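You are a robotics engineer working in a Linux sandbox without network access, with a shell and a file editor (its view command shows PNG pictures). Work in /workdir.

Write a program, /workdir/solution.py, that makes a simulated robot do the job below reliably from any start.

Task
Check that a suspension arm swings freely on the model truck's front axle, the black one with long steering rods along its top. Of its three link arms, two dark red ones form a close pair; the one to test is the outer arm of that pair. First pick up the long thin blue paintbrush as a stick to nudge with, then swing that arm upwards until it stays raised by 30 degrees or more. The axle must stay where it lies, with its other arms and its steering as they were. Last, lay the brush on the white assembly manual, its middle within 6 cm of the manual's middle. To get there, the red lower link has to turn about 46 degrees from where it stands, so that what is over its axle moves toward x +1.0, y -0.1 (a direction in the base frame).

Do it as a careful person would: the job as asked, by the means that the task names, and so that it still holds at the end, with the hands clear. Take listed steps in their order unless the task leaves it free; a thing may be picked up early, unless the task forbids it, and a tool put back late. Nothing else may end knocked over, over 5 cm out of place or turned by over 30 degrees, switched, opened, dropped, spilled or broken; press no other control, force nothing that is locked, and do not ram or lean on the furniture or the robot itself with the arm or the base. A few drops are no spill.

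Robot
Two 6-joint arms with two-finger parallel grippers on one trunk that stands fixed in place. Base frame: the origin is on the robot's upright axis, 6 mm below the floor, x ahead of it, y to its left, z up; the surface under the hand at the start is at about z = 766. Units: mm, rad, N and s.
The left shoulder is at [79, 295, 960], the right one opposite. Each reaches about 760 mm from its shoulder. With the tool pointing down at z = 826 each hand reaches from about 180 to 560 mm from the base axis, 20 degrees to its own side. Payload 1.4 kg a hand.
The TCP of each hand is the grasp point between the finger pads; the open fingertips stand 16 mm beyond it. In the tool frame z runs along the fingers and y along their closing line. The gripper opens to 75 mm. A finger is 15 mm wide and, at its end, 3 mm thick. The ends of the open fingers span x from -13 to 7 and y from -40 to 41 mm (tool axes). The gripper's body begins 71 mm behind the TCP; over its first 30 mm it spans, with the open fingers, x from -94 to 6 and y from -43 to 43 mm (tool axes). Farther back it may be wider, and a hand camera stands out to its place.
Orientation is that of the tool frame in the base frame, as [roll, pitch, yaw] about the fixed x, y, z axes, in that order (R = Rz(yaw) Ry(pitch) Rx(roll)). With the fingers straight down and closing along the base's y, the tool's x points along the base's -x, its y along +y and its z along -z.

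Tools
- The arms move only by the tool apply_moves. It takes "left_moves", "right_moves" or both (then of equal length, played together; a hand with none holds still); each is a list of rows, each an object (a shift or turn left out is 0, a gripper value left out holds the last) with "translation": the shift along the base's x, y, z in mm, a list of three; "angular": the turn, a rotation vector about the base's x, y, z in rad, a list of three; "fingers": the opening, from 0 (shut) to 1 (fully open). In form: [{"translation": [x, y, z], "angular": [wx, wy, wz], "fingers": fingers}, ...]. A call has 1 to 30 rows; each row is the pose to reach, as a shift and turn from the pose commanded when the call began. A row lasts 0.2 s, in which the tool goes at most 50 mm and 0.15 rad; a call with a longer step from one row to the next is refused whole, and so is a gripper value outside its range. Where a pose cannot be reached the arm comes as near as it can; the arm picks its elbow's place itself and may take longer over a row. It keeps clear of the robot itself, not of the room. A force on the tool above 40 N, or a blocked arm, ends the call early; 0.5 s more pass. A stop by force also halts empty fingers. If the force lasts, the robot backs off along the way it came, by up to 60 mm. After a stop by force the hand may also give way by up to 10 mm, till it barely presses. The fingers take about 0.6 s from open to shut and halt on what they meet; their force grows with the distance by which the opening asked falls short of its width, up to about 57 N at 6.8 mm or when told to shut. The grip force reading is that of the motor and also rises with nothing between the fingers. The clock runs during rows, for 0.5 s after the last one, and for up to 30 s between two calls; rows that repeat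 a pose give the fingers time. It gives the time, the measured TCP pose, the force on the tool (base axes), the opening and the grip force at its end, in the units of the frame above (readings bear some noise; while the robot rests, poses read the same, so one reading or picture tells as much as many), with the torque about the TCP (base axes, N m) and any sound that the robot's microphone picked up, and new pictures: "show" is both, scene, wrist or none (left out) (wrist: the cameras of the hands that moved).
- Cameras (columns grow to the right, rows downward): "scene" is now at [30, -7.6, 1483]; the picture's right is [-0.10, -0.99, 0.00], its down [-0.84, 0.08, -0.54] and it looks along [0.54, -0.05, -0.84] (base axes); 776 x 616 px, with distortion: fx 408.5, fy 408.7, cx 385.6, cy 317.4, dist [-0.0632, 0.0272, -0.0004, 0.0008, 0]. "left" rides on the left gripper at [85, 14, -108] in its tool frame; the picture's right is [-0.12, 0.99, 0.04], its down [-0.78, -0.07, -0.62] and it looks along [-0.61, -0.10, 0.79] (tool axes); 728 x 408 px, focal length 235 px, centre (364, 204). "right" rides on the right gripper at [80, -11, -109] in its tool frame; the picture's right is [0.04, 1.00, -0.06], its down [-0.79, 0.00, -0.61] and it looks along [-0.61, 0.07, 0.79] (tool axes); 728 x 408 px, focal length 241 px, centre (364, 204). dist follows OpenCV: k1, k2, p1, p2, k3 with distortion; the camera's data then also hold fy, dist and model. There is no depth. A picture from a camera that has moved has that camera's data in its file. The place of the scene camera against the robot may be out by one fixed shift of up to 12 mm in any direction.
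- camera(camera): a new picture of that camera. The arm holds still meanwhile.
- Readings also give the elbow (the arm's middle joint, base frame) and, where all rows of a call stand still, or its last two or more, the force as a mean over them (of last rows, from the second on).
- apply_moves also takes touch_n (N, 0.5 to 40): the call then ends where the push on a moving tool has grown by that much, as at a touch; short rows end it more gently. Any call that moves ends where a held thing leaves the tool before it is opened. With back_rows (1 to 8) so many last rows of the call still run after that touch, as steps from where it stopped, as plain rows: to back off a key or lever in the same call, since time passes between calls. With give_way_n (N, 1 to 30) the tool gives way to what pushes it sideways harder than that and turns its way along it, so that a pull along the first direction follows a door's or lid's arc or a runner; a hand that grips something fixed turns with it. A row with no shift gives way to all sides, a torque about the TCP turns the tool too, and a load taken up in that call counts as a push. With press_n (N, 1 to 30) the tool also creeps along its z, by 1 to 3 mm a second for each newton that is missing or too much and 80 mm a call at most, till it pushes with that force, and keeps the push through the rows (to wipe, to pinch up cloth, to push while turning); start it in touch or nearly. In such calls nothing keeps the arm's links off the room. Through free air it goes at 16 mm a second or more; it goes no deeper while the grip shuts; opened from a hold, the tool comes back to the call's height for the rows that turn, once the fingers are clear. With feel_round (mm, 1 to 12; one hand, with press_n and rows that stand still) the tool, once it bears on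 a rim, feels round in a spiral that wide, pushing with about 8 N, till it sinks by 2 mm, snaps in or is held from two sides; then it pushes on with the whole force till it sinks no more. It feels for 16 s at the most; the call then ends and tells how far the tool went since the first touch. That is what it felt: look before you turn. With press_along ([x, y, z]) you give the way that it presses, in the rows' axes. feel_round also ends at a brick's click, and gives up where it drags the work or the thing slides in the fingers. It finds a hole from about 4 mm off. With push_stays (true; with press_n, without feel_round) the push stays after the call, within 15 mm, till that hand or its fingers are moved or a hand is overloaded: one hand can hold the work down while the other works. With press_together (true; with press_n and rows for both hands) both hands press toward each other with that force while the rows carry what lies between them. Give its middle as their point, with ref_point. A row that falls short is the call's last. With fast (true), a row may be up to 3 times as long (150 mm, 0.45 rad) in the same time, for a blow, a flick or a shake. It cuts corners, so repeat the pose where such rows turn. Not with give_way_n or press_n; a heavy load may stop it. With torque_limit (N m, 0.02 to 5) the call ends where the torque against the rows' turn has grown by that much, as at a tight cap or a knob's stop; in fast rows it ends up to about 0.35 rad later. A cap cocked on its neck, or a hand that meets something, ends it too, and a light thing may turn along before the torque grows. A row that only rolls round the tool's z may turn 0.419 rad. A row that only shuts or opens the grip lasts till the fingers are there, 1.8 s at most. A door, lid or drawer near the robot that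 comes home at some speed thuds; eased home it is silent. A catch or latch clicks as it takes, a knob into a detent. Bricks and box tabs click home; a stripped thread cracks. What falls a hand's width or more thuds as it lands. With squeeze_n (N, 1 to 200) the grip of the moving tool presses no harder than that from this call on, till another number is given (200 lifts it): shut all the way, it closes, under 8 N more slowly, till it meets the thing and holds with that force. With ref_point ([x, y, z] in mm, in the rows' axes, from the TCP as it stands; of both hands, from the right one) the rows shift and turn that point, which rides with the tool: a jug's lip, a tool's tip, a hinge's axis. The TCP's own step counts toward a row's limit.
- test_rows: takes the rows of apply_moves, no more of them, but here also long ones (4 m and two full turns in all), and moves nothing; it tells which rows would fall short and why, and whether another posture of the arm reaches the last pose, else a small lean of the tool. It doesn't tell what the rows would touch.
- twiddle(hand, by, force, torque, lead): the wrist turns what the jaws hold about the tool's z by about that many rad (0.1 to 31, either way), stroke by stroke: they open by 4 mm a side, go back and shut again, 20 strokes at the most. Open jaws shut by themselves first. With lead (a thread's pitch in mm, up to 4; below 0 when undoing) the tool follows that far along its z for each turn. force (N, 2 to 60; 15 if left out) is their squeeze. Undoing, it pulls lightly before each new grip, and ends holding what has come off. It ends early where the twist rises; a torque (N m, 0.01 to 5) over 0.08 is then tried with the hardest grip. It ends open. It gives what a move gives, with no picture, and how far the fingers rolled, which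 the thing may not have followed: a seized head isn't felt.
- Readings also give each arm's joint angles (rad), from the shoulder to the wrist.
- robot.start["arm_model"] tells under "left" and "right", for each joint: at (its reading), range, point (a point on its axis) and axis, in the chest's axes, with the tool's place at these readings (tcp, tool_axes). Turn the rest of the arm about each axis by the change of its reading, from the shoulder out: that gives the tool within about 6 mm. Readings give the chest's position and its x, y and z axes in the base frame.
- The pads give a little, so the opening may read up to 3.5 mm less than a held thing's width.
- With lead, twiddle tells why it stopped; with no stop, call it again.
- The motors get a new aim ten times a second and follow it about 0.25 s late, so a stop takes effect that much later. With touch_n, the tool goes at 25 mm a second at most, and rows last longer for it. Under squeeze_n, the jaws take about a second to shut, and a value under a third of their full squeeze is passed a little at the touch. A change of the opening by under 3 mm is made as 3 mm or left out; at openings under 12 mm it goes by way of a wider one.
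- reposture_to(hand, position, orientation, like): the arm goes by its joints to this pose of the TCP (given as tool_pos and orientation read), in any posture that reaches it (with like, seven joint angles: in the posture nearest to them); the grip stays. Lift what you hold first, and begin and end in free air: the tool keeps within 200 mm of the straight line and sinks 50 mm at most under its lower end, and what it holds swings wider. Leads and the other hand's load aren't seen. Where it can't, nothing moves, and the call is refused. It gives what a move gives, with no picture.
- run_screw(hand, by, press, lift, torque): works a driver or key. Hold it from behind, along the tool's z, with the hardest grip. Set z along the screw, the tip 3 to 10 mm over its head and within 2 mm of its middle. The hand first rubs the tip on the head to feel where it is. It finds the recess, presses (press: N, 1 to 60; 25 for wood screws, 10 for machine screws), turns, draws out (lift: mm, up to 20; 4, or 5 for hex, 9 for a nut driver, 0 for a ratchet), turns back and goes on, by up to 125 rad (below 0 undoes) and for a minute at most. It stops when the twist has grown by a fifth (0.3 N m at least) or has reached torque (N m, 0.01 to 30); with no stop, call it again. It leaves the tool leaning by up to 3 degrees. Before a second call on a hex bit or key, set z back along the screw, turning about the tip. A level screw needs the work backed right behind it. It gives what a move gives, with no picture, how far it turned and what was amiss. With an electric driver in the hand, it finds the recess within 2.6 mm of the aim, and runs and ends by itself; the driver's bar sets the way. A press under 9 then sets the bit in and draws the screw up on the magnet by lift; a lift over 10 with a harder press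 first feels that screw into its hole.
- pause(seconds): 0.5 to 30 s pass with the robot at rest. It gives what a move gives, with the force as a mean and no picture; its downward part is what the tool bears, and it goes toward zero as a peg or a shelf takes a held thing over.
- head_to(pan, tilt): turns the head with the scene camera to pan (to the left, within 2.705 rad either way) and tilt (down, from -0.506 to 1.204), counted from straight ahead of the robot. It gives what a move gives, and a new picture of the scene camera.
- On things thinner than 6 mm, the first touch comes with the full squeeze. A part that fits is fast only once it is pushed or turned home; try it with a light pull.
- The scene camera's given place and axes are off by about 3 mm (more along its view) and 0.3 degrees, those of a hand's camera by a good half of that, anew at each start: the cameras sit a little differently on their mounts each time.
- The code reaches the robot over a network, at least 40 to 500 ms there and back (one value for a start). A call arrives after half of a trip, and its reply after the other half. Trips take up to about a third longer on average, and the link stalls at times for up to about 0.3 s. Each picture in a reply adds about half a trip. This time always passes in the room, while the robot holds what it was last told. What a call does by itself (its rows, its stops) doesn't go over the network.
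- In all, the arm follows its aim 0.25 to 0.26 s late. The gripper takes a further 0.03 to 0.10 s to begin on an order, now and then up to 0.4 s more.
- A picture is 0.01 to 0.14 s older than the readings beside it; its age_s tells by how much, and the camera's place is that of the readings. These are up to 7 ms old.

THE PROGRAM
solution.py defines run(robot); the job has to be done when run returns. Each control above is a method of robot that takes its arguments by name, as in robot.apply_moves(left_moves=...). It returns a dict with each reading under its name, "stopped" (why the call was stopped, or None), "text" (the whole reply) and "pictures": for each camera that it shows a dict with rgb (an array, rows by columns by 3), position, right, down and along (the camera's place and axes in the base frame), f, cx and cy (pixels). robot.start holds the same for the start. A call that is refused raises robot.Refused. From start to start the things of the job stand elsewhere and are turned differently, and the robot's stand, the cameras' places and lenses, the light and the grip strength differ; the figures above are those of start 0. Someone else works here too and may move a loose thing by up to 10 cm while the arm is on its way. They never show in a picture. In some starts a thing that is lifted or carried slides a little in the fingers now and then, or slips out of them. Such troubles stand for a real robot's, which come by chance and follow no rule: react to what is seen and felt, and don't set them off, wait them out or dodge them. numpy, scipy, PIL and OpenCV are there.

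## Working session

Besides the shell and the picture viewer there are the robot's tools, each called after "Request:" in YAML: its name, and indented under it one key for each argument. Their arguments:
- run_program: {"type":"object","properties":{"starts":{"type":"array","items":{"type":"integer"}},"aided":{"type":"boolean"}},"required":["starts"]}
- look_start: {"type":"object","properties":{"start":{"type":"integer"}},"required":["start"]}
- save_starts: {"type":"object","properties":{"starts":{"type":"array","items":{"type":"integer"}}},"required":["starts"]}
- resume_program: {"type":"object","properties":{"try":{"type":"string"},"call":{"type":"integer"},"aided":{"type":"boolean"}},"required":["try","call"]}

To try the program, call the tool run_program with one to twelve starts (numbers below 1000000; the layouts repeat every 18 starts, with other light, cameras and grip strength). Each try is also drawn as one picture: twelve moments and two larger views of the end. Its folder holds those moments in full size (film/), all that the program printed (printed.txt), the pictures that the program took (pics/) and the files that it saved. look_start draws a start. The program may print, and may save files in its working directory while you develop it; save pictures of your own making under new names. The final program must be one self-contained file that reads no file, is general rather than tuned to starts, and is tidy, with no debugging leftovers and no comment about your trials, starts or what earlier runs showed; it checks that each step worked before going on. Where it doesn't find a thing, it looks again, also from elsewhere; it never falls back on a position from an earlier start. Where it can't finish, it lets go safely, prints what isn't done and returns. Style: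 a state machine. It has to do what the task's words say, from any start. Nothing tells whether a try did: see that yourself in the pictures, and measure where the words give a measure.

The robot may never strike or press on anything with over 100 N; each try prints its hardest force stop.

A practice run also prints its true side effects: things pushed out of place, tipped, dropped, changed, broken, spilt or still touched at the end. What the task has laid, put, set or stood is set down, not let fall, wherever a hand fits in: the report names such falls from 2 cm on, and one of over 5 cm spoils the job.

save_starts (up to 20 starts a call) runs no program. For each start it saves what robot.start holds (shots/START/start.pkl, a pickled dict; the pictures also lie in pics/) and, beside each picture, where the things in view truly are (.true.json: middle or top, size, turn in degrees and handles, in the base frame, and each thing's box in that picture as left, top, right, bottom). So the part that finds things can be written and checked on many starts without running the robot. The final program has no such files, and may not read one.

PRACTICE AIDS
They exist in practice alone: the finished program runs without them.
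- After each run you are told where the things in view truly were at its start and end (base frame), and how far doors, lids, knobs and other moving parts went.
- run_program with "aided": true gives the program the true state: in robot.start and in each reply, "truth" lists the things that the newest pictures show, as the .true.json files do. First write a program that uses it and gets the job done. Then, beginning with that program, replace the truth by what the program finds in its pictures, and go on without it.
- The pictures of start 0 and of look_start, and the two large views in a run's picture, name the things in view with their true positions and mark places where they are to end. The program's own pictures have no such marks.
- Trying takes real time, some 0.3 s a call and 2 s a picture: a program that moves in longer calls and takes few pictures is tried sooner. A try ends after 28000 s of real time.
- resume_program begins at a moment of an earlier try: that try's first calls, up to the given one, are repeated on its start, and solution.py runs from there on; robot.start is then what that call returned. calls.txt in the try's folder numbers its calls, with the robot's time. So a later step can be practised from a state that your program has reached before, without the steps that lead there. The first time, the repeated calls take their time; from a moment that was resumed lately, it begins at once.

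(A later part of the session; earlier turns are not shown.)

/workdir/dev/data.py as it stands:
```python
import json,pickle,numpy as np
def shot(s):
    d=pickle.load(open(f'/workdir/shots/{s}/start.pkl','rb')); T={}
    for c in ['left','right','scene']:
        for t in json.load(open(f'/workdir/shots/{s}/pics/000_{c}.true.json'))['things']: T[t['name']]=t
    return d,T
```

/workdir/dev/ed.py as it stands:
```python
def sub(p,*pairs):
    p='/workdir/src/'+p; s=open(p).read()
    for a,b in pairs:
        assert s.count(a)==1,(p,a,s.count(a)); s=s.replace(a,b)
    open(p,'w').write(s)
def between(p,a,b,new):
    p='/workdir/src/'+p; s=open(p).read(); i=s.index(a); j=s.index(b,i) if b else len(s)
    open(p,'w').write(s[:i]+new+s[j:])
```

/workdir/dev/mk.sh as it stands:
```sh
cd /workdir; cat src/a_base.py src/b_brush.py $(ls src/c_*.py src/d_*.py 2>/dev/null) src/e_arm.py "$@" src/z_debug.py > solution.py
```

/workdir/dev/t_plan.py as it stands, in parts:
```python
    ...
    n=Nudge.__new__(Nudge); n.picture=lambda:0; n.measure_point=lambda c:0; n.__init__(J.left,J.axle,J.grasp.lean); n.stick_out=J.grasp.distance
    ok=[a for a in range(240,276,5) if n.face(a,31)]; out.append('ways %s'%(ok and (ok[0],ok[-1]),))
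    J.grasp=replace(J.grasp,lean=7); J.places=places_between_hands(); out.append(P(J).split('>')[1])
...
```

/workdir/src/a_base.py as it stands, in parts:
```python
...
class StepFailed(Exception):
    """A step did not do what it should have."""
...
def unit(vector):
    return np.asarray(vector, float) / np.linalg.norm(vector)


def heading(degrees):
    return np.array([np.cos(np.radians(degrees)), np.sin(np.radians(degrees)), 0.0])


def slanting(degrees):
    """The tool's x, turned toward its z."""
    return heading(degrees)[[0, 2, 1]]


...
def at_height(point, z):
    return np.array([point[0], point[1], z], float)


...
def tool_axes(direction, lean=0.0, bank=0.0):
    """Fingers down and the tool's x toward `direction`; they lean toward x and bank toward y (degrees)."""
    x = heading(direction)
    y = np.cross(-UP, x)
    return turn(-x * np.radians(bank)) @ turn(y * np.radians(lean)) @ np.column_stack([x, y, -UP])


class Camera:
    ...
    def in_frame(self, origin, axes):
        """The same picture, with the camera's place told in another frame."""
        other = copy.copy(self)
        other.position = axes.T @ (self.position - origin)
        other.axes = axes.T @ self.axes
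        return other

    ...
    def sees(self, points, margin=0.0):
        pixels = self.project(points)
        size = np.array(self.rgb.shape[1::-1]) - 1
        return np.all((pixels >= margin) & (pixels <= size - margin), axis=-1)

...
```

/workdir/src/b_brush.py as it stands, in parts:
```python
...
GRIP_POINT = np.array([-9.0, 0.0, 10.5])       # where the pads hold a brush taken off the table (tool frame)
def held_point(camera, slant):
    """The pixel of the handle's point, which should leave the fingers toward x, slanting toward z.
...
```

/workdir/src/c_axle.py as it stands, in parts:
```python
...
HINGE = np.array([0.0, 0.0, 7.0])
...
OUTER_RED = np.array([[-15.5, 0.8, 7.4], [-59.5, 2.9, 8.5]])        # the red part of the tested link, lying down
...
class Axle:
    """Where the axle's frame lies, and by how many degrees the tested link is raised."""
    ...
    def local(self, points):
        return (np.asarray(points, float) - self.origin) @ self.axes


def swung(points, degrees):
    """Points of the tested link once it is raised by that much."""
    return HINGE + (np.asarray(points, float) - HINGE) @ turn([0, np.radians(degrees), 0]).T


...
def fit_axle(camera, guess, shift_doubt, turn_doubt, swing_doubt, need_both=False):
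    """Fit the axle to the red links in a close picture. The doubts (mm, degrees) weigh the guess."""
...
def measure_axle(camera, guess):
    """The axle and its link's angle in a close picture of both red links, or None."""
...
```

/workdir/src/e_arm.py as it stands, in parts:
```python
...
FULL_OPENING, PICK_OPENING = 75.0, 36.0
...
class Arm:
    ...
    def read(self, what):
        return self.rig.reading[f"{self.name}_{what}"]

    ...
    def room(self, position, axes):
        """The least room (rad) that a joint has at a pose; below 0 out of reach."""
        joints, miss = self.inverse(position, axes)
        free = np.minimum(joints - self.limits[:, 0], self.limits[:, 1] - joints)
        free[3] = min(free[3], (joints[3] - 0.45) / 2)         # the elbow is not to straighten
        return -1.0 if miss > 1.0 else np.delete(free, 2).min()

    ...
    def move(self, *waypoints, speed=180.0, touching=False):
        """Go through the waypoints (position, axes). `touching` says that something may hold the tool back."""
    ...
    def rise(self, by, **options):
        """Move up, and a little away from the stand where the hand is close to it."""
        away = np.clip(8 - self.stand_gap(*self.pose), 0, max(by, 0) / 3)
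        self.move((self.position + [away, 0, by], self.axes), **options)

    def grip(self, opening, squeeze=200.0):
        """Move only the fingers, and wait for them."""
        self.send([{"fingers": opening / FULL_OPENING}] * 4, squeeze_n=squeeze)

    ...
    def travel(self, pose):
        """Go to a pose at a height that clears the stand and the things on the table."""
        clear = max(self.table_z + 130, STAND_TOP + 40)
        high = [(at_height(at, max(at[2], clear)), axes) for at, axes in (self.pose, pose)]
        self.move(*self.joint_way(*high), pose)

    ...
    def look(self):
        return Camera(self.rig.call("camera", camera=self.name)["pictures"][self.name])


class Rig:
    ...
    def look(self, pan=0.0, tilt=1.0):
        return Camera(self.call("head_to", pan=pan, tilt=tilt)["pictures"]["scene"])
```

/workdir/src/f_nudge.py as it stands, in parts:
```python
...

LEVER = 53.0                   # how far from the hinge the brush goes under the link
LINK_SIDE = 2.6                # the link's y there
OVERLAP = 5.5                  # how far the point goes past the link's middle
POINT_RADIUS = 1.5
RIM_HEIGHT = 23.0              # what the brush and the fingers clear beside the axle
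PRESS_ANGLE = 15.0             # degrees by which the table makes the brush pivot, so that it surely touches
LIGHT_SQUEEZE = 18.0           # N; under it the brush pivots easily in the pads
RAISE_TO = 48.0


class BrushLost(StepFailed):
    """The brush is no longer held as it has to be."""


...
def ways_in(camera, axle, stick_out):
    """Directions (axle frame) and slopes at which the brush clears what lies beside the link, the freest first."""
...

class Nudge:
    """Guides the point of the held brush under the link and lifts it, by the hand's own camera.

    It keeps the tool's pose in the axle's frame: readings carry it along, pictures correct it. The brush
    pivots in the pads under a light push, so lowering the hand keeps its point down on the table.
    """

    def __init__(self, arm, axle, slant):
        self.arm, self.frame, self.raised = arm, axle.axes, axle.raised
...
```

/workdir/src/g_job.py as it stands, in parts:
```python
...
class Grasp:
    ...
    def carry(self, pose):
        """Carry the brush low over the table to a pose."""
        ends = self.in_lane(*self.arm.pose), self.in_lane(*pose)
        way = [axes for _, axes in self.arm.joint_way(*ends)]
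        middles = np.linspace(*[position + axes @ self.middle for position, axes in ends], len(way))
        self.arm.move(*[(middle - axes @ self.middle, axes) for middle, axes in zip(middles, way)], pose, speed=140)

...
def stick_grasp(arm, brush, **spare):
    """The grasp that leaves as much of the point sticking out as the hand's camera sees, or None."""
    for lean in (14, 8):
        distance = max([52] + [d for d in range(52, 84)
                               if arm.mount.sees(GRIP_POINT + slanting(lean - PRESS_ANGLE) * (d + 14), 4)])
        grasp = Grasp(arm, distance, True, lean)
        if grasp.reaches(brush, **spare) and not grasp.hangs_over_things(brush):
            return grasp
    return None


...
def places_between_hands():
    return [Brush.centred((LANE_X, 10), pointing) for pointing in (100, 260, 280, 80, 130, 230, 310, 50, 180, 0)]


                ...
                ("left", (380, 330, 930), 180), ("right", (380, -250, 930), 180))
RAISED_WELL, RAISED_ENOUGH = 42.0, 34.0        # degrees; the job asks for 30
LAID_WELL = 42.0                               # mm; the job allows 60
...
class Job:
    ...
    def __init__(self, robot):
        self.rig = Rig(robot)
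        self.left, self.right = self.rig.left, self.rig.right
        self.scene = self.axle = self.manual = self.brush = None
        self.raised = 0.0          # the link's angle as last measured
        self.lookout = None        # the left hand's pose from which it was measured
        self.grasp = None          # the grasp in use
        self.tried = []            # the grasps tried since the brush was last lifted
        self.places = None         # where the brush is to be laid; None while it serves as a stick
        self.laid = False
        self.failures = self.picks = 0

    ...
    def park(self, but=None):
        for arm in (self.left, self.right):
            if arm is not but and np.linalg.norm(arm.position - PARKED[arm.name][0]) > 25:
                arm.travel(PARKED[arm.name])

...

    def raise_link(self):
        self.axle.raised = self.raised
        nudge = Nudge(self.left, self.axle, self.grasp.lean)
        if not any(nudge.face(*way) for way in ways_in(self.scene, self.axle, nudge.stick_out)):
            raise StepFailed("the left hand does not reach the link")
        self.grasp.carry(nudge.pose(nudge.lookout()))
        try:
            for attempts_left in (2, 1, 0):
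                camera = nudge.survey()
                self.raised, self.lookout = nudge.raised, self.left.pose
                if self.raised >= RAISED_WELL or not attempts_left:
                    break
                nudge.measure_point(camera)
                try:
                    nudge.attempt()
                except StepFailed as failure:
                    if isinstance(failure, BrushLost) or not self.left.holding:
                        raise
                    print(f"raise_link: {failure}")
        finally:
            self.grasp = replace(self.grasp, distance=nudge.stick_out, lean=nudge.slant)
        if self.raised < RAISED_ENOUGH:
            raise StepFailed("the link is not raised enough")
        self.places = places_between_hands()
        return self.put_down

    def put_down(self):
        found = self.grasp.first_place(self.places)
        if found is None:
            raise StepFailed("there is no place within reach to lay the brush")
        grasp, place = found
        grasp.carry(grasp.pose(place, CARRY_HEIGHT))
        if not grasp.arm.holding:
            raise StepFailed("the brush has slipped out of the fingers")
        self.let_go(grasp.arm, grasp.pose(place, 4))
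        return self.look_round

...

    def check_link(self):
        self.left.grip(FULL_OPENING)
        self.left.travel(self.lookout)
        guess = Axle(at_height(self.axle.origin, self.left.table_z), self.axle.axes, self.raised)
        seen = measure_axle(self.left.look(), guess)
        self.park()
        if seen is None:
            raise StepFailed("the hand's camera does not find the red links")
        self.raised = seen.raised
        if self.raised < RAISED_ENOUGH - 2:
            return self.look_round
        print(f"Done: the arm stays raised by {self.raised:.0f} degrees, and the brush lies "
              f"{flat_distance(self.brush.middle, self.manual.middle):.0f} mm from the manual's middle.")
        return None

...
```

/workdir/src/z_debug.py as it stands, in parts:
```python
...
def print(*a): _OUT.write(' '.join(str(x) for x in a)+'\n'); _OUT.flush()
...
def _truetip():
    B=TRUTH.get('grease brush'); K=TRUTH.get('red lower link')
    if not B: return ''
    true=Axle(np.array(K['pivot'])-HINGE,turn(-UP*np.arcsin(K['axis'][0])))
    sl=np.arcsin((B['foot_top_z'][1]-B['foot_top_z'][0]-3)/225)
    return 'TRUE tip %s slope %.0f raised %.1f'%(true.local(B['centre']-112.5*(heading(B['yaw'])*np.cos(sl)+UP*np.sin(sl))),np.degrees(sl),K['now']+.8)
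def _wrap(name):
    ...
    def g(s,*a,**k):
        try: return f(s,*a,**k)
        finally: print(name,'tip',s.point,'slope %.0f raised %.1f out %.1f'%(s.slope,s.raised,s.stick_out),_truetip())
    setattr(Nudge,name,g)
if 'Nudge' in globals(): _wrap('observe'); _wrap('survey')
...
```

View /tmp/v.png

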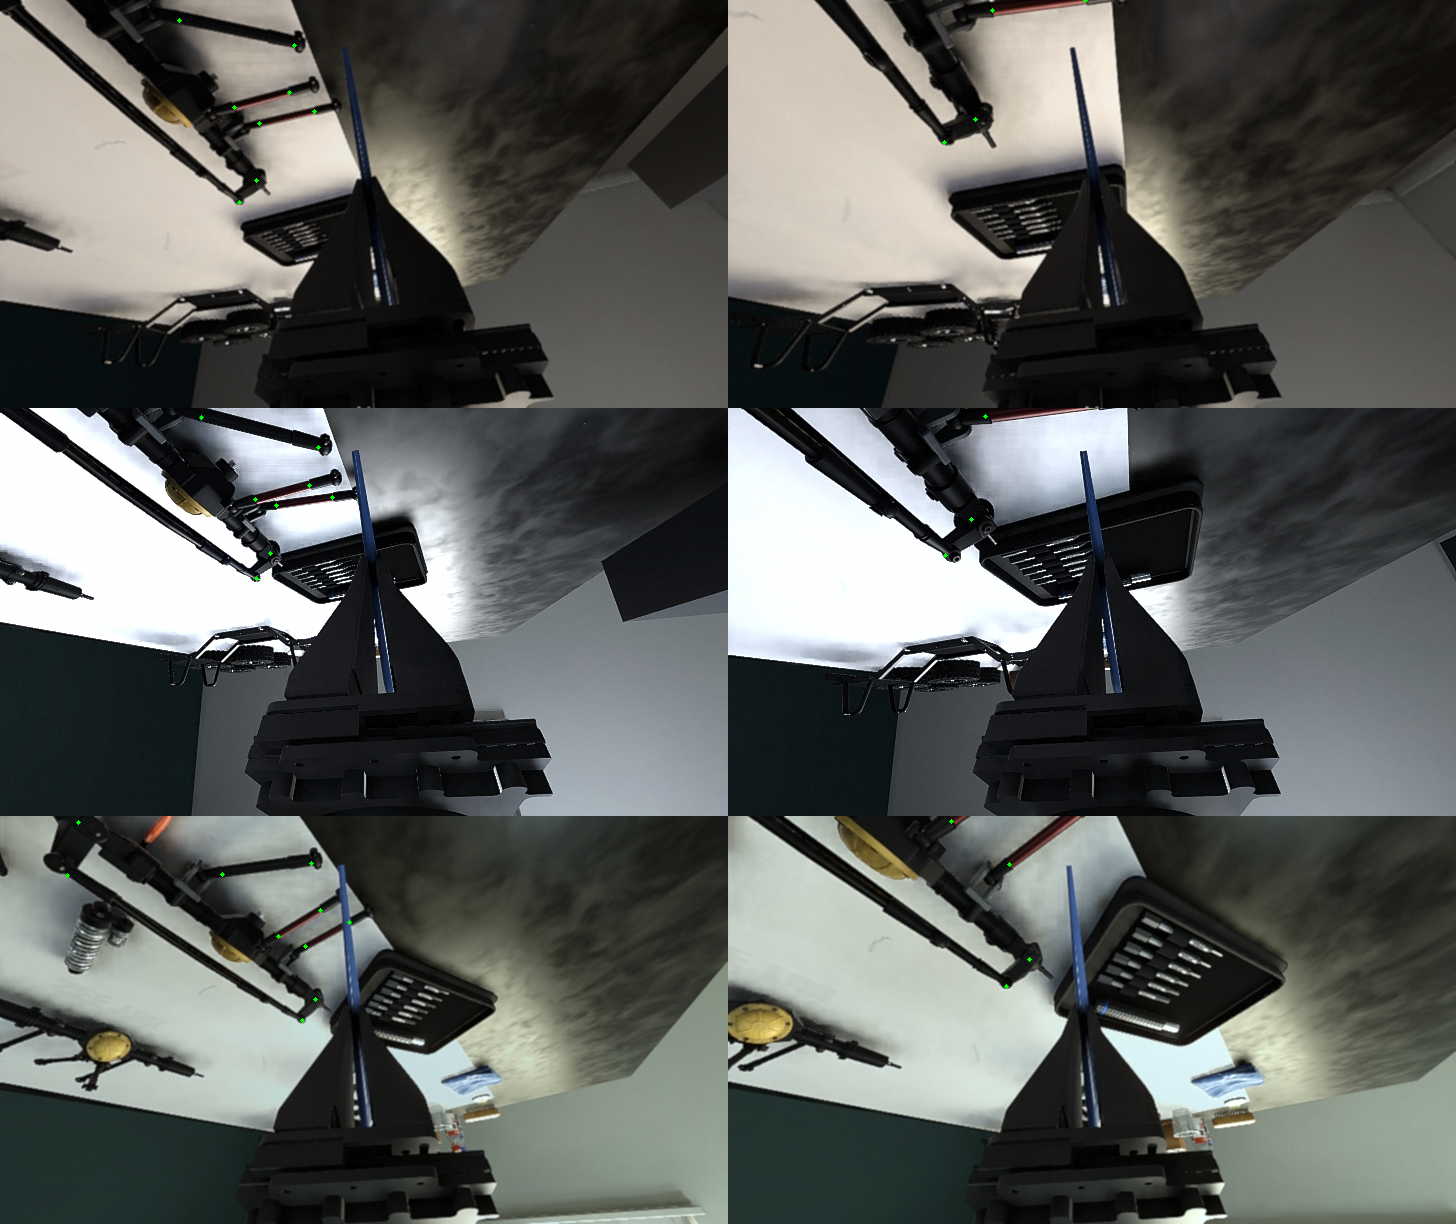

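```bash
cd /workdir && cp -r src /tmp/src_before_016 && cat > /tmp/e.py <<'E'
exec(open('/workdir/dev/ed.py').read())
between('f_nudge.py','LEVER = 53.0','class BrushLost','''LEVER = 53.0                   # how far from the hinge the brush goes under the link
LINK_SIDE = 2.6                # the link's y there
OVERLAP = 6.0                  # how far the point is to go past the link's middle
POINT_RADIUS = 1.5
RIM_HEIGHT = 23.0              # what the brush and the fingers clear beside the axle
CLEAR_HEIGHT = 95.0            # above the raised link
PRESS_ANGLE = 23.0             # degrees by which the table makes the brush pivot, so that it surely touches
LIGHT_SQUEEZE = 18.0           # N; under it the brush pivots easily in the pads
RAISE_TO = 47.0


''')
between('f_nudge.py','class Nudge:',None,'''class AxleView:
    """Keeps the tool's pose in the axle's frame: readings carry it along, the hand's pictures correct it."""

    def __init__(self, arm, axle):
        self.arm, self.frame, self.raised = arm, axle.axes, axle.raised
        self.shift, self.twist = -at_height(axle.origin, arm.table_z) @ axle.axes, np.eye(3)
        self.direction = 240

    @property
    def position(self):
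        return self.arm.position @ self.frame + self.shift

    @property
    def axes(self):
        return self.twist @ self.frame.T @ self.arm.axes

    def for_arm(self, position, axes):
        return self.frame @ (position - self.shift), self.frame @ self.twist.T @ axes

    def picture(self):
        """A new picture, with the camera told in the tool frame."""
        return self.arm.look().in_frame(*self.arm.pose)

    def from_axle(self, camera):
        return camera.in_frame(-self.axes.T @ self.position, self.axes.T)

    def accept(self, seen):
        self.shift = self.shift + seen.local(self.position) - self.position
        self.twist, self.raised = seen.axes.T @ self.twist, seen.raised

    def lookout(self, offset=(0, 0, 0)):
        """The arm's pose over the axle tube from which its camera sees the red links beside the fingers."""
        mount = self.arm.mount
        ray = mount.ray((mount.centre[0], 85))
        axes = tool_axes(self.direction, -20 - np.degrees(np.arctan2(ray[0], ray[2])))
        eye = np.add((15, -15, 15), offset) - 235 * axes @ ray
        return self.for_arm(eye - axes @ mount.position, axes)

    def survey(self):
        """From above, measure where the axle lies and how far the link is raised."""
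        for offset in ((0, 0, 0), (20, -20, 5), (-25, 15, 10), (-100, -10, 10)):
            pose = self.lookout(offset)
            if self.arm.room(*pose) > 0:
                self.arm.move(pose, speed=120)
                guess = Axle(np.zeros(3), np.eye(3), self.raised)
                seen = measure_axle(self.from_axle(self.picture()), guess)
                if seen is not None:
                    self.accept(seen)
                    return self.raised
        raise StepFailed("the hand's camera does not find the red links")


class Nudge(AxleView):
    """Guides the point of the held brush under the link and lifts it, by the hand's own camera.

    The brush pivots in the pads under a light push, so lowering the hand keeps its point down on the table.
    """

    def __init__(self, arm, axle, slant):
        super().__init__(arm, axle)
        self.aim_axes, self.low_slope = self.axes, 0.0
        self.slant, self.stick_out, self.side = slant, 0.0, 0.0
        self.measure_point(self.picture())

    @property
    def point(self):
        return self.position + self.axes @ self.point_in_tool(self.slant)

    @property
    def slope(self):
        return self.slant - np.degrees(np.arcsin(self.axes[2, 0]))

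    def point_in_tool(self, slant):
        return GRIP_POINT + self.stick_out * slanting(slant) + [0.0, self.side, 0.0]

    def keep_above_table(self):
        while self.point[2] < POINT_RADIUS and self.slant > -30:
            self.slant -= 0.2

    def measure_point(self, camera, near_link=False):
        """See how far the point sticks out, unless the link may be hiding it."""
        pixel = held_point(camera, self.slant)
        if pixel is None:
            raise BrushLost("the brush's point does not stick out of the fingers")
        if near_link:
            view = self.from_axle(camera)
            rod = swung(OUTER_RED, self.raised)
            if abs(unit(np.cross(view.ray(pixel), rod[1] - rod[0])) @ (view.position - rod[0])) < 6:
                return
        normal, ray = slanting(self.slant + 90), camera.ray(pixel)
        point = camera.position + ray * ((GRIP_POINT - camera.position) @ normal) / (ray @ normal)
        self.stick_out, self.side = (point - GRIP_POINT) @ slanting(self.slant), point[1]
        if self.stick_out < 42 or not camera.sees(point + 4 * slanting(self.slant)):
            raise BrushLost("the brush has slid too far in the fingers")

    def observe(self, doubts=(2.0, 0.6, 0.1), swing=0.0):
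        """Correct the pose by a picture; `swing` is the angle by which the link has presumably been moved."""
        camera = self.picture()
        seen = fit_axle(self.from_axle(camera), Axle(np.zeros(3), np.eye(3), self.raised + swing), *doubts)
        if seen is None:
            raise StepFailed("the link is not where it should be")
        self.accept(seen)
        self.keep_above_table()
        self.measure_point(camera, near_link=self.point[2] < self.beside_link()[2] + 10)

    def pose(self, point, slope=None):
        """The arm's pose that brings the brush's point to a place; with `slope`, pressed down to that slope."""
        slant = self.slant if slope is None else slope + np.degrees(np.arcsin(self.aim_axes[2, 0]))
        return self.for_arm(point - self.aim_axes @ self.point_in_tool(slant), self.aim_axes)

    def go(self, *poses, **options):
        self.arm.move(*poses, **options)
        if not self.arm.holding:
            raise BrushLost("the brush has slipped out of the fingers")
        self.keep_above_table()

    def face(self, direction, slope):
        """Take this way in for the brush, and tell whether the arm can work from it."""
        self.direction, self.low_slope = direction, slope
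        self.aim_axes = tool_axes(direction, max(self.slant - slope - PRESS_ANGLE, -36.0))
        poses = self.lookout(), self.pose((-LEVER, -OVERLAP, 0), slope), self.pose((-30, -OVERLAP, 50), slope)
        return all(self.arm.room(*pose) > 0.06 for pose in poses)

    def beside_link(self):
        return swung(HINGE + [-LEVER, LINK_SIDE + 10, 1.3], self.raised)

    def land(self):
        """Set the point on the table beside the link.

        The camera cannot tell how far off the point is, so the point comes in along its line of sight.
        """
        spot = self.beside_link()
        back = self.aim_axes @ unit(self.arm.mount.position - self.point_in_tool(self.slant))
        hover = spot + 48 * back
        self.go(self.pose(at_height(hover, max(hover[2], 75))), self.pose(hover), speed=80)
        self.observe(doubts=(5.0, 2.0, 0.1))
        self.go(self.pose(spot + 20 * back), speed=40)
        self.arm.grip(0, LIGHT_SQUEEZE)
        self.observe()
        arc = [self.pose(spot, slope) for slope in np.linspace(self.slope, self.low_slope + 3, 4)]
        down = self.pose(at_height(spot, POINT_RADIUS) - heading(90), self.low_slope + 3)
        self.go(*arc, down, speed=25, touching=True)
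        self.observe()

    def slide_under(self):
        """Slide the point along the table under the link, as the hand sinks a little more."""
        x, link_at, lag = self.beside_link()[0], self.shift[1], 0.0
        for _ in range(8):
            if self.point[1] < LINK_SIDE - OVERLAP / 2:
                return
            if self.shift[1] - link_at > 8:
                raise StepFailed("the brush pushes the link aside")
            y = max(LINK_SIDE - OVERLAP, min(self.point[1] - 5.5, LINK_SIDE + 2)) - lag
            self.go(self.pose((x, y, POINT_RADIUS), max(self.low_slope, self.slope - 2)), speed=18, touching=True)
            lag = np.clip(self.point[1] - y, 0.0, 4.0)
            self.observe()
        raise StepFailed("the brush does not get under the link")

    def lift(self):
        """Carry the link up along its arc, a stretch at a time."""
        start = self.raised

        def under_link(angle):
            return self.pose((-LEVER * np.cos(np.radians(max(angle, start))), LINK_SIDE - OVERLAP,
                              POINT_RADIUS + LEVER * np.sin(np.radians(angle))))

        self.arm.grip(0)
        for _ in range(8):
            angle = np.degrees(np.arcsin(np.clip((self.point[2] - POINT_RADIUS) / LEVER, 0.0, 0.9)))
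            if self.raised > RAISE_TO - 4:
                return
            if self.raised < angle - 12:
                raise StepFailed("the link does not follow the brush")
            goal = angle + np.clip(0.7 * (RAISE_TO - self.raised), 2.5, 15.0)
            self.go(*map(under_link, np.linspace(angle, goal, 4)[1:]), speed=25)
            self.observe(doubts=(2.0, 0.6, 8.0), swing=max(goal - max(angle, start), 0.0))

    def withdraw(self):
        """Draw the point out sideways, so that it can rise without touching the link, and rise."""
        x, y, z = self.point
        if z < self.beside_link()[2] + 10:
            y = max(y, LINK_SIDE + 16)
            self.arm.move(self.pose((x, y, max(z, 3.0))), speed=30, touching=True)
        self.arm.move(self.pose((x - 10, y, CLEAR_HEIGHT)), speed=80)

    def attempt(self):
        """Slide under the link and lift it once. The hand always ends clear of the link."""
        try:
            self.land()
            self.slide_under()
            self.lift()
        finally:
            self.arm.grip(0)
            self.withdraw()
''')
sub('g_job.py',
 ("for lean in (14, 8):","for lean in (20, 14):"),
 ("RAISED_WELL, RAISED_ENOUGH = 42.0, 34.0        # degrees","RAISED_ENOUGH = 35.0                           # degrees"),
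 ("        self.lookout = None        # the left hand's pose from which it was measured\n",""),
)
between('g_job.py','    def raise_link(self):','    def put_down(self):','''    def raise_link(self):
        nudge = Nudge(self.left, replace(self.axle, raised=self.raised), self.grasp.lean)
        if not any(nudge.face(*way) for way in ways_in(self.scene, self.axle, nudge.stick_out)):
            raise StepFailed("the left hand does not reach the link")
        self.grasp.carry(nudge.lookout())
        self.raised = nudge.survey()
        if self.raised < RAISED_ENOUGH:
            try:
                nudge.attempt()
            except StepFailed as failure:
                print(f"raise_link: {failure}")
            self.grasp = replace(self.grasp, distance=nudge.stick_out, lean=nudge.slant)
            self.raised = nudge.survey()
        if self.raised < RAISED_ENOUGH:
            raise StepFailed("the link is not raised enough")
        self.places = places_between_hands()
        return self.put_down

''')
between('g_job.py','    def check_link(self):','        if self.raised < RAISED_ENOUGH - 2:','''    def check_link(self):
        view = AxleView(self.left, replace(self.axle, raised=self.raised))
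        self.left.grip(FULL_OPENING)
        self.left.travel(view.lookout())
        self.raised = view.survey()
        self.park()
''')
sub('z_debug.py',("""        finally: print(name,'tip',s.point,'slope %.0f raised %.1f out %.1f'%(s.slope,s.raised,s.stick_out),_truetip())
""","""        finally: print(name,'tip',s.point,'slope %.0f raised %.1f out %.1f'%(s.slope,s.raised,s.stick_out),_truetip())
"""))
E
python /tmp/e.py && grep -n BrushLost src/*.py; python dev/t_plan.py
```

```text
src/f_nudge.py:15:class BrushLost(StepFailed):
src/f_nudge.py:124:            raise BrushLost("the brush's point does not stick out of the fingers")
src/f_nudge.py:134:            raise BrushLost("the brush has slid too far in the fingers")
src/f_nudge.py:154:            raise BrushLost("the brush has slipped out of the fingers")
0 | 6/0 | l d118 1 l0 b0 ->b0 (285,140) 110 | l d83 1 l20 b0 | ways [] | b0 (285,10) 100 | r d118 0 l0 b0 ->b0 (487,-194) 353 off 0 | 0.5s
1 | 12/-0 | r d118 0 l0 b0 ->b0 (285,140) 130 | l d68 1 l20 b0 | ways (260, 275) | b0 (285,10) 100 | r d118 0 l0 b0 ->b0 (418,-288) 265 off 0 | 0.5s
2 | 3/0 | l d60 1 l20 b0 | ways (240, 275) | b0 (285,10) 100 | r d118 0 l0 b0 ->b0 (464,-162) 91 off 0 | 0.2s
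3 | 11/-1 | r d118 1 l0 b0 ->b0 (285,140) 130 | l d76 1 l20 b0 | ways (270, 275) | b0 (285,10) 100 | r d118 0 l0 b0 ->b0 (537,-153) 278 off 0 | 0.5s
4 | 5/-1 | l d118 0 l0 b0 ->b0 (285,140) 80 | l d81 1 l20 b0 | ways [] | b0 (285,10) 100 | r d118 0 l0 b0 ->b0 (471,-293) 4 off 0 | 0.6s
5 | 8/0 | l d75 1 l20 b0 | ways [] | b0 (285,10) 100 | r d118 0 l0 b0 ->b0 (534,-254) 355 off 0 | 0.2s
6 | 33/-2 | l d118 1 l0 b0 ->b0 (285,140) 110 | l d76 1 l20 b0 | ways (240, 275) | b0 (285,10) 100 | r d118 0 l0 b0 ->b12 (582,-113) 290 off 0 | 1.0s
7 | 9/-1 | l d45 0 l0 b-10 ->b0 (285,140) 90 | l d83 1 l20 b0 | ways [] | b0 (285,10) 100 | r d118 0 l0 b0 ->b0 (537,-230) 341 off 0 | 0.5s
8 | 13/0 | l d72 1 l20 b0 | ways (275, 275) | b0 (285,10) 100 | r d118 0 l0 b0 ->b0 (488,-201) 343 off 0 | 0.2s
9 | 10/1 | l d79 1 l14 b0 | ways [] | b0 (285,10) 100 | r d118 0 l0 b0 ->b0 (547,-231) 86 off 0 | 0.2s
10 | 6/-0 | l d118 0 l0 b0 ->b0 (285,140) 80 | l d65 1 l20 b0 | ways (240, 275) | b0 (285,10) 100 | r d118 0 l0 b0 ->b0 (558,-195) 128 off 0 | 0.7s
11 | 16/1 | l d118 0 l0 b0 ->b0 (285,140) 80 | l d76 1 l20 b0 | ways (240, 275) | b0 (285,10) 100 | r d118 0 l0 b0 ->b0 (566,-218) 125 off 14 | 1.0s
12 | 6/0 | l d118 0 l0 b0 ->b0 (285,140) 80 | l d73 1 l20 b0 | ways (240, 275) | b0 (285,10) 100 | r d118 0 l0 b0 ->b0 (460,-185) 9 off 0 | 0.5s
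13 | 38/179 | l d118 0 l15 b0 ->b0 (285,140) 90 | l d71 1 l20 b0 | ways (240, 275) | b0 (285,10) 100 | r d118 0 l0 b0 ->b0 (455,-276) 347 off 0 | 0.5s
14 | 7/0 | l d81 1 l14 b0 | ways [] | b0 (285,10) 100 | r d118 0 l0 b0 ->b0 (473,-259) 1 off 0 | 0.2s
15 | 7/-1 | l d118 0 l0 b0 ->b0 (285,140) 80 | l d69 1 l20 b0 | ways (240, 275) | b0 (285,10) 100 | r d118 0 l0 b0 ->b0 (481,-218) 8 off 0 | 0.5s
16 | 2/0 | l d71 1 l20 b0 | ways (240, 275) | b0 (285,10) 100 | r d118 0 l0 b0 ->b0 (467,-267) 358 off 0 | 0.2s
17 | 7/1 | l d79 1 l14 b0 | ways [] | b0 (285,10) 100 | r d118 0 l0 b0 ->b0 (519,-239) 92 off 0 | 0.2s
```

```bash
cd /workdir && cat > /tmp/e.py <<'E'
exec(open('/workdir/dev/ed.py').read())
sub('f_nudge.py',
 ("-20 - np.degrees(np.arctan2(ray[0], ray[2])))","-20 - np.degrees(np.arctan2(ray[0], ray[2])), -16)"),
 ("self.direction = 240","self.direction = 270"),
 ('''class BrushLost(StepFailed):
    """The brush is no longer held as it has to be."""


''',''),
 ('''        hover = spot + 48 * back
''','''        hover = spot + 45 * back + [0, -8, 5]
'''),
)
s=open('/workdir/src/f_nudge.py').read().replace('BrushLost','StepFailed'); open('/workdir/src/f_nudge.py','w').write(s)
E
python /tmp/e.py; sed -i "s/out.append('ways %s'%(ok and (ok\[0\],ok\[-1\]),))/out.append('ways %s look %.2f %.2f'%(ok and (ok[0],ok[-1]),J.left.room(*n.lookout()),(n.face(240,31),J.left.room(*n.lookout()))[1]))/" dev/t_plan.py; python dev/t_plan.py | grep -o "ways[^|]*" | cat -n
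```

```text
     1	ways (240, 275) look 0.46 0.38 
     2	ways (240, 275) look 0.34 0.49 
     3	ways (240, 275) look 0.42 0.64 
     4	ways (240, 275) look 0.55 0.45 
     5	ways (240, 275) look 0.29 0.46 
     6	ways (240, 275) look 0.44 0.29 
     7	ways (240, 275) look 0.48 0.56 
     8	ways (240, 275) look 0.48 0.38 
     9	ways (240, 275) look 0.49 0.42 
    10	ways (240, 275) look 0.33 0.44 
    11	ways (240, 275) look 0.33 0.56 
    12	ways (240, 275) look 0.33 0.57 
    13	ways (240, 275) look 0.44 0.61 
    14	ways (240, 275) look 0.38 0.52 
    15	ways (240, 275) look 0.43 0.42 
    16	ways (240, 275) look 0.41 0.57 
    17	ways (240, 275) look 0.32 0.53 
    18	ways (240, 275) look 0.37 0.41 
```

```bash
cd /workdir && bash dev/mk.sh src/f_nudge.py src/g_job.py && python -c "import ast;ast.parse(open('solution.py').read())"
```

```text
(no output)
```

Request:
run_program:
  starts: [2,7,13,14]
  aided: true

```text
start 2: the program ran to its end; ended at 171 s after 77 calls; force stops 0; side effects: none; picture: runs/016_start2/film.png
truly, at the start (base frame, mm): grease brush middle [254.0, 111.0, 762.0], turned -111.0 degrees; red lower link middle [424.0, 327.0, 765.0], turned to -0.8 degrees (shut 0.0, open 53.0); assembly manual middle [464.0, -162.0, 760.0], turned 1.0 degrees; tool case middle [416.0, 458.0, 766.0], turned -76.0 degrees; tool case lid middle [416.0, 455.0, 762.0], turned to 0.2 degrees (shut 0.0, open 100.0); bit handle middle [413.0, 491.0, 773.0], turned 104.0 degrees; hex bit middle [446.0, 438.0, 769.0], turned 104.0 degrees; hex bit middle [449.0, 428.0, 769.0], turned 104.0 degrees; hex bit middle [445.0, 449.0, 769.0], turned 104.0 degrees; hex bit middle [442.0, 459.0, 769.0], turned 104.0 degrees;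 hex bit middle [453.0, 417.0, 769.0], turned 104.0 degrees; hex bit middle [440.0, 470.0, 769.0], turned 104.0 degrees; red upper link middle [431.0, 302.0, 775.0], turned to -0.6 degrees (shut 0.0, open 55.0); upper case spine middle [401.0, 520.0, 764.0], turned to 0.2 degrees (shut 0.0, open 100.0); right front stub shaft middle [485.0, 394.0, 774.0], turned to 0.0 degrees (shut 0.0, open 360.0); right steering knuckle middle [488.0, 378.0, 778.0], turned to 0.0 degrees (shut 0.0, open 32.0)
truly, at the end (base frame, mm): grease brush middle [461.0, -163.0, 767.0], turned -90.0 degrees; red lower link middle [438.0, 326.0, 801.0], turned to 43.6 degrees (shut 0.0, open 53.0); assembly manual middle [464.0, -164.0, 760.0], turned 2.0 degrees; bit handle middle [413.0, 491.0, 773.0], turned 104.0 degrees; upper case spine middle [401.0, 520.0, 764.0], turned to 0.2 degrees (shut 0.0, open 100.0); tool case middle [416.0, 458.0, 766.0], turned -76.0 degrees; tool case lid middle [416.0, 455.0, 762.0], turned to 0.2 degrees (shut 0.0, open 100.0); hex bit middle [440.0, 470.0, 769.0], turned 104.0 degrees; hex bit middle [442.0, 459.0, 769.0], turned 104.0 degrees; hex bit middle [445.0, 449.0, 769.0], turned 104.0 degrees; hex bit middle [446.0, 438.0, 769.0], turned 104.0 degrees; hex bit middle [449.0, 428.0, 769.0], turned 104.0 degrees; hex bit middle [453.0, 417.0, 769.0], turned 104.0 degrees; right front stub shaft middle [481.0, 393.0, 774.0], turned to 0.0 degrees (shut 0.0, open 360.0); right steering knuckle middle [484.0, 377.0, 778.0], turned to 0.1 degrees (shut 0.0, open 32.0); red upper link middle [430.0, 299.0, 774.0], turned to -0.9 degrees (shut 0.0, open 55.0)
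truly, parts that move: red lower link turns from 0 (shut) to 53 (open) degrees: -0.8 at the start, -0.8 to 43.6 on the way, 43.6 at the end; tool case lid turns from 0 (shut) to 100 (open) degrees: 0.2 at the start, 0.2 to 0.2 on the way, 0.2 at the end; red upper link turns from 0 (shut) to 55 (open) degrees: -0.6 at the start, -0.9 to -0.6 on the way, -0.9 at the end; upper case spine turns from 0 (shut) to 100 (open) degrees: 0.2 at the start, 0.2 to 0.2 on the way, 0.2 at the end; right front stub shaft turns from 0 (shut) to 360 (open) degrees: 0 at the start, 0 to 0 on the way, 0 at the end; right steering knuckle turns from 0 (shut) to 32 (open) degrees: 0 at the start, 0 to 0.1 on the way, 0.1 at the end; loop strap length turns from 0 (shut) to 75 (open) degrees: -0 at the start, -0 to -0 on the way, -0 at the end; radio switch turns from -24 (shut) to 24 (open) degrees: -24 at the start, -24 to -24 on the way, -24 at the end

start 7: the program ran to its end; ended at 173 s after 100 calls; force stops 0; side effects: none; picture: runs/016_start7/film.png
truly, at the start (base frame, mm): grease brush middle [183.0, 44.0, 757.0], turned 113.0 degrees; red lower link middle [493.0, 282.0, 760.0], turned to -0.8 degrees (shut 0.0, open 53.0); assembly manual middle [537.0, -230.0, 755.0], turned 86.0 degrees; link bracket middle [502.0, -51.0, 757.0], turned -29.0 degrees; loop strap middle [526.0, 31.0, 798.0], turned to -0.0 degrees (shut 0.0, open 75.0); loop strap length middle [532.0, 41.0, 805.0], turned to -0.0 degrees (shut 0.0, open 75.0); loop strap length middle [537.0, 50.0, 809.0], turned to -0.0 degrees (shut 0.0, open 75.0); hook strap middle [563.0, 8.0, 830.0], turned to -0.0 degrees (shut 0.0, open 75.0); hook strap length middle [560.0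, 13.0, 815.0], turned to -0.0 degrees (shut 0.0, open 75.0); hook strap length middle [556.0, 20.0, 798.0], turned to -0.0 degrees (shut 0.0, open 75.0); hook strap length middle [554.0, 24.0, 784.0], turned to -0.0 degrees (shut 0.0, open 75.0); red upper link middle [495.0, 257.0, 769.0], turned to -0.6 degrees (shut 0.0, open 55.0); hook strap length middle [554.0, 27.0, 772.0], turned to -0.0 degrees (shut 0.0, open 75.0); front lower link middle [493.0, 220.0, 767.0], turned to -0.7 degrees (shut 0.0, open 45.0); drag link middle [559.0, 214.0, 801.0], turned to 0.4 degrees (shut 0.0, open -70.0); hex bit middle [473.0, 384.0, 765.0], turned 23.0 degrees
truly, at the end (base frame, mm): grease brush middle [551.0, -218.0, 762.0], turned 132.0 degrees; red lower link middle [512.0, 280.0, 799.0], turned to 49.4 degrees (shut 0.0, open 53.0); assembly manual middle [537.0, -230.0, 755.0], turned 86.0 degrees; steering wheel middle [402.0, -675.0, 899.0], turned to -0.0 degrees (shut 0.0, open 35.0); bind button middle [462.0, -556.0, 770.0], slid to -0.0 (shut 0.0, open 2.0); receiver box middle [473.0, -529.0, 778.0], turned -134.0 degrees; hex bit middle [473.0, 384.0, 765.0], turned 23.0 degrees; hex bit middle [483.0, 389.0, 765.0], turned 23.0 degrees; servo horn middle [520.0, -411.0, 795.0], turned to 25.0 degrees (shut 0.0, open 90.0); hex bit middle [493.0, 395.0, 765.0], turned 23.0 degrees; radio transmitter middle [444.0, -703.0, 859.0], turned -156.0 degrees; tool case middle [509.0, 429.0, 761.0], turned -157.0 degrees; spare servo middle [511.0, -410.0, 771.0], turned -47.0 degrees; tool case lid middle [506.0, 428.0, 757.0], turned to 0.2 degrees (shut 0.0, open 100.0); hex bit middle [505.0, 397.0, 765.0], turned 23.0 degrees; hex bit middle [515.0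, 403.0, 765.0], turned 23.0 degrees
truly, parts that move: red lower link turns from 0 (shut) to 53 (open) degrees: -0.8 at the start, -0.8 to 49.4 on the way, 49.4 at the end; loop strap turns from 0 (shut) to 75 (open) degrees: -0 at the start, -0 to -0 on the way, -0 at the end; loop strap length turns from 0 (shut) to 75 (open) degrees: -0 at the start, -0 to -0 on the way, -0 at the end; loop strap length turns from 0 (shut) to 75 (open) degrees: -0 at the start, -0 to -0 on the way, -0 at the end; hook strap turns from 0 (shut) to 75 (open) degrees: -0 at the start, -0 to -0 on the way, -0 at the end; hook strap length turns from 0 (shut) to 75 (open) degrees: -0 at the start, -0 to -0 on the way, -0 at the end; hook strap length turns from 0 (shut) to 75 (open) degrees: -0 at the start, -0 to -0 on the way, -0 at the end; hook strap length turns from 0 (shut) to 75 (open) degrees: -0 at the start, -0 to -0 on the way, -0 at the end

start 13: the program ran to its end; ended at 163 s after 93 calls; force stops 0; side effects: none; picture: runs/016_start13/film.png
truly, at the start (base frame, mm): grease brush middle [238.0, -38.0, 770.0], turned -163.0 degrees; red lower link middle [467.0, 249.0, 774.0], turned to -0.8 degrees (shut 0.0, open 53.0); assembly manual middle [456.0, -276.0, 768.0], turned 77.0 degrees; red upper link middle [470.0, 223.0, 783.0], turned to -0.6 degrees (shut 0.0, open 55.0); front lower link middle [470.0, 187.0, 780.0], turned to -0.6 degrees (shut 0.0, open 45.0); tie rod middle [541.0, 202.0, 810.0], turned to -0.0 degrees (shut 0.0, open 33.0); drag link middle [536.0, 183.0, 815.0], turned to 0.4 degrees (shut 0.0, open -70.0); right steering knuckle middle [538.0, 289.0, 786.0], turned to 0.0 degrees (shut 0.0, open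 32.0); front axle middle [529.0, 204.0, 783.0], turned 87.0 degrees; right front stub shaft middle [538.0, 306.0, 782.0], turned to 0.0 degrees (shut 0.0, open 360.0); link bracket middle [423.0, -47.0, 770.0], turned -107.0 degrees; left steering knuckle middle [530.0, 117.0, 786.0], turned to 0.0 degrees (shut 0.0, open 32.0); servo plug middle [514.0, 86.0, 769.0], turned 69.0 degrees; tool case middle [548.0, 427.0, 774.0], turned -56.0 degrees; tool case lid middle [549.0, 424.0, 770.0], turned to 0.2 degrees (shut 0.0, open 100.0); loop strap length middle [523.0, -41.0, 822.0], turned to -0.0 degrees (shut 0.0, open 75.0)
truly, at the end (base frame, mm): grease brush middle [471.0, -279.0, 776.0], turned 162.0 degrees; red lower link middle [484.0, 247.0, 811.0], turned to 46.6 degrees (shut 0.0, open 53.0); assembly manual middle [456.0, -276.0, 768.0], turned 77.0 degrees; receiver box middle [462.0, -573.0, 791.0], turned -33.0 degrees; receiver switch middle [468.0, -601.0, 791.0], turned to -24.0 degrees (shut -24.0, open 24.0); upper case spine middle [513.0, 479.0, 772.0], turned to 0.2 degrees (shut 0.0, open 100.0); bit handle middle [534.0, 456.0, 781.0], turned 124.0 degrees; radio transmitter middle [477.0, -722.0, 873.0], turned -64.0 degrees; steering wheel middle [450.0, -765.0, 912.0], turned to -0.0 degrees (shut 0.0, open 35.0); manual page middle [456.0, -276.0, 771.0], its own corners [[566.0, -413.0, 772.0], [616.0, -204.0, 771.0], [345.0, -140.0, 771.0], [296.0, -349.0, 772.0]], 100% lying open; tool case middle [548.0, 427.0, 774.0], turned -56.0 degrees; tool case lid middle [549.0, 424.0, 770.0], turned to 0.2 degrees (shut 0.0, open 100.0); hex bit middle [566.0, 446.0, 778.0], turned 124.0 degrees; hex bit middle [571.0, 436.0, 778.0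], turned 124.0 degrees; right front stub shaft middle [536.0, 306.0, 782.0], turned to 0.0 degrees (shut 0.0, open 360.0); red upper link middle [470.0, 222.0, 783.0], turned to -0.9 degrees (shut 0.0, open 55.0)
truly, parts that move: red lower link turns from 0 (shut) to 53 (open) degrees: -0.8 at the start, -0.8 to 46.6 on the way, 46.6 at the end; red upper link turns from 0 (shut) to 55 (open) degrees: -0.6 at the start, -0.9 to -0.6 on the way, -0.9 at the end; front lower link turns from 0 (shut) to 45 (open) degrees: -0.6 at the start, -0.9 to -0.6 on the way, -0.9 at the end; tie rod turns from 0 (shut) to 33 (open) degrees: -0 at the start, -0.1 to -0 on the way, -0.1 at the end; drag link turns from 0 (shut) to -70 (open) degrees: 0.4 at the start, 0.4 to 0.6 on the way, 0.6 at the end; right steering knuckle turns from 0 (shut) to 32 (open) degrees: 0 at the start, 0 to 0.1 on the way, 0.1 at the end; right front stub shaft turns from 0 (shut) to 360 (open) degrees: 0 at the start, 0 to 0 on the way, 0 at the end; left steering knuckle turns from 0 (shut) to 32 (open) degrees: 0 at the start, 0 to 0.1 on the way, 0.1 at the end

start 14: the program ran to its end; ended at 136 s after 74 calls; force stops 0; side effects: none; picture: runs/016_start14/film.png
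truly, at the start (base frame, mm): grease brush middle [238.0, -77.0, 762.0], turned -99.0 degrees; red lower link middle [498.0, 266.0, 765.0], turned to -0.8 degrees (shut 0.0, open 53.0); assembly manual middle [473.0, -259.0, 760.0], turned -89.0 degrees; loop strap length middle [556.0, 2.0, 814.0], turned to -0.0 degrees (shut 0.0, open 75.0); loop strap length middle [554.0, 8.0, 809.0], turned to -0.0 degrees (shut 0.0, open 75.0); loop strap length middle [552.0, 11.0, 800.0], turned to -0.1 degrees (shut 0.0, open 75.0); link bracket middle [527.0, 6.0, 762.0], turned -40.0 degrees; loop strap length middle [550.0, 11.0, 790.0], turned to -0.1 degrees (shut 0.0, open 75.0); loop strap length middle [550.0, 11.0, 777.0], turned to -0.0 degrees (shut 0.0, open 75.0); servo lead middle [511.0, 66.0, 762.0]; manual page middle [473.0, -259.0, 763.0], its own corners [[332.0, -155.0, 764.0], [337.0, -370.0, 763.0], [615.0, -363.0, 763.0], [610.0, -149.0, 764.0]], 100% lying open; hook strap length middle [598.0, -20.0, 820.0], turned to -0.0 degrees (shut 0.0, open 75.0); hook strap middle [604.0, -23.0, 836.0], turned to -0.0 degrees (shut 0.0, open 75.0); hook strap length middle [591.0, -18.0, 803.0], turned to -0.0 degrees (shut 0.0, open 75.0); red upper link middle [500.0, 240.0, 775.0], turned to -0.6 degrees (shut 0.0, open 55.0); battery tray middle [563.0, 21.0, 780.0], turned -124.0 degrees
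truly, at the end (base frame, mm): grease brush middle [477.0, -260.0, 768.0], turned -176.0 degrees; red lower link middle [514.0, 262.0, 803.0], turned to 46.5 degrees (shut 0.0, open 53.0); assembly manual middle [473.0, -259.0, 760.0], turned -89.0 degrees; steering wheel middle [410.0, -690.0, 904.0], turned to -0.0 degrees (shut 0.0, open 35.0); receiver box middle [410.0, -582.0, 783.0], turned -83.0 degrees; upper case spine middle [467.0, 447.0, 765.0], turned to 0.2 degrees (shut 0.0, open 100.0); bit handle middle [492.0, 426.0, 774.0], turned 130.0 degrees; tool case middle [510.0, 397.0, 767.0], turned -50.0 degrees; tool case lid middle [511.0, 394.0, 762.0], turned to 0.2 degrees (shut 0.0, open 100.0); hex bit middle [526.0, 419.0, 770.0], turned 130.0 degrees; hex bit middle [533.0, 410.0, 770.0], turned 130.0 degrees; radio transmitter middle [446.0, -726.0, 865.0], turned -166.0 degrees; servo horn middle [560.0, -475.0, 800.0], turned to 25.0 degrees (shut 0.0, open 90.0); hex bit middle [541.0, 402.0, 770.0], turned 130.0 degrees; spare servo middle [551.0, -473.0, 777.0], turned -47.0 degrees; hex bit middle [547.0, 392.0, 770.0], turned 130.0 degrees
truly, parts that move: red lower link turns from 0 (shut) to 53 (open) degrees: -0.8 at the start, -0.8 to 46.5 on the way, 46.5 at the end; loop strap length turns from 0 (shut) to 75 (open) degrees: -0 at the start, -0 to -0 on the way, -0 at the end; loop strap length turns from 0 (shut) to 75 (open) degrees: -0 at the start, -0 to -0 on the way, -0 at the end; loop strap length turns from 0 (shut) to 75 (open) degrees: -0.1 at the start, -0.1 to -0.1 on the way, -0.1 at the end; loop strap length turns from 0 (shut) to 75 (open) degrees: -0.1 at the start, -0.1 to -0.1 on the way, -0.1 at the end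; loop strap length turns from 0 (shut) to 75 (open) degrees: -0 at the start, -0 to -0 on the way, -0 at the end; hook strap length turns from 0 (shut) to 75 (open) degrees: -0 at the start, -0 to -0 on the way, -0 at the end; hook strap turns from 0 (shut) to 75 (open) degrees: -0 at the start, -0 to -0 on the way, -0 at the end
```

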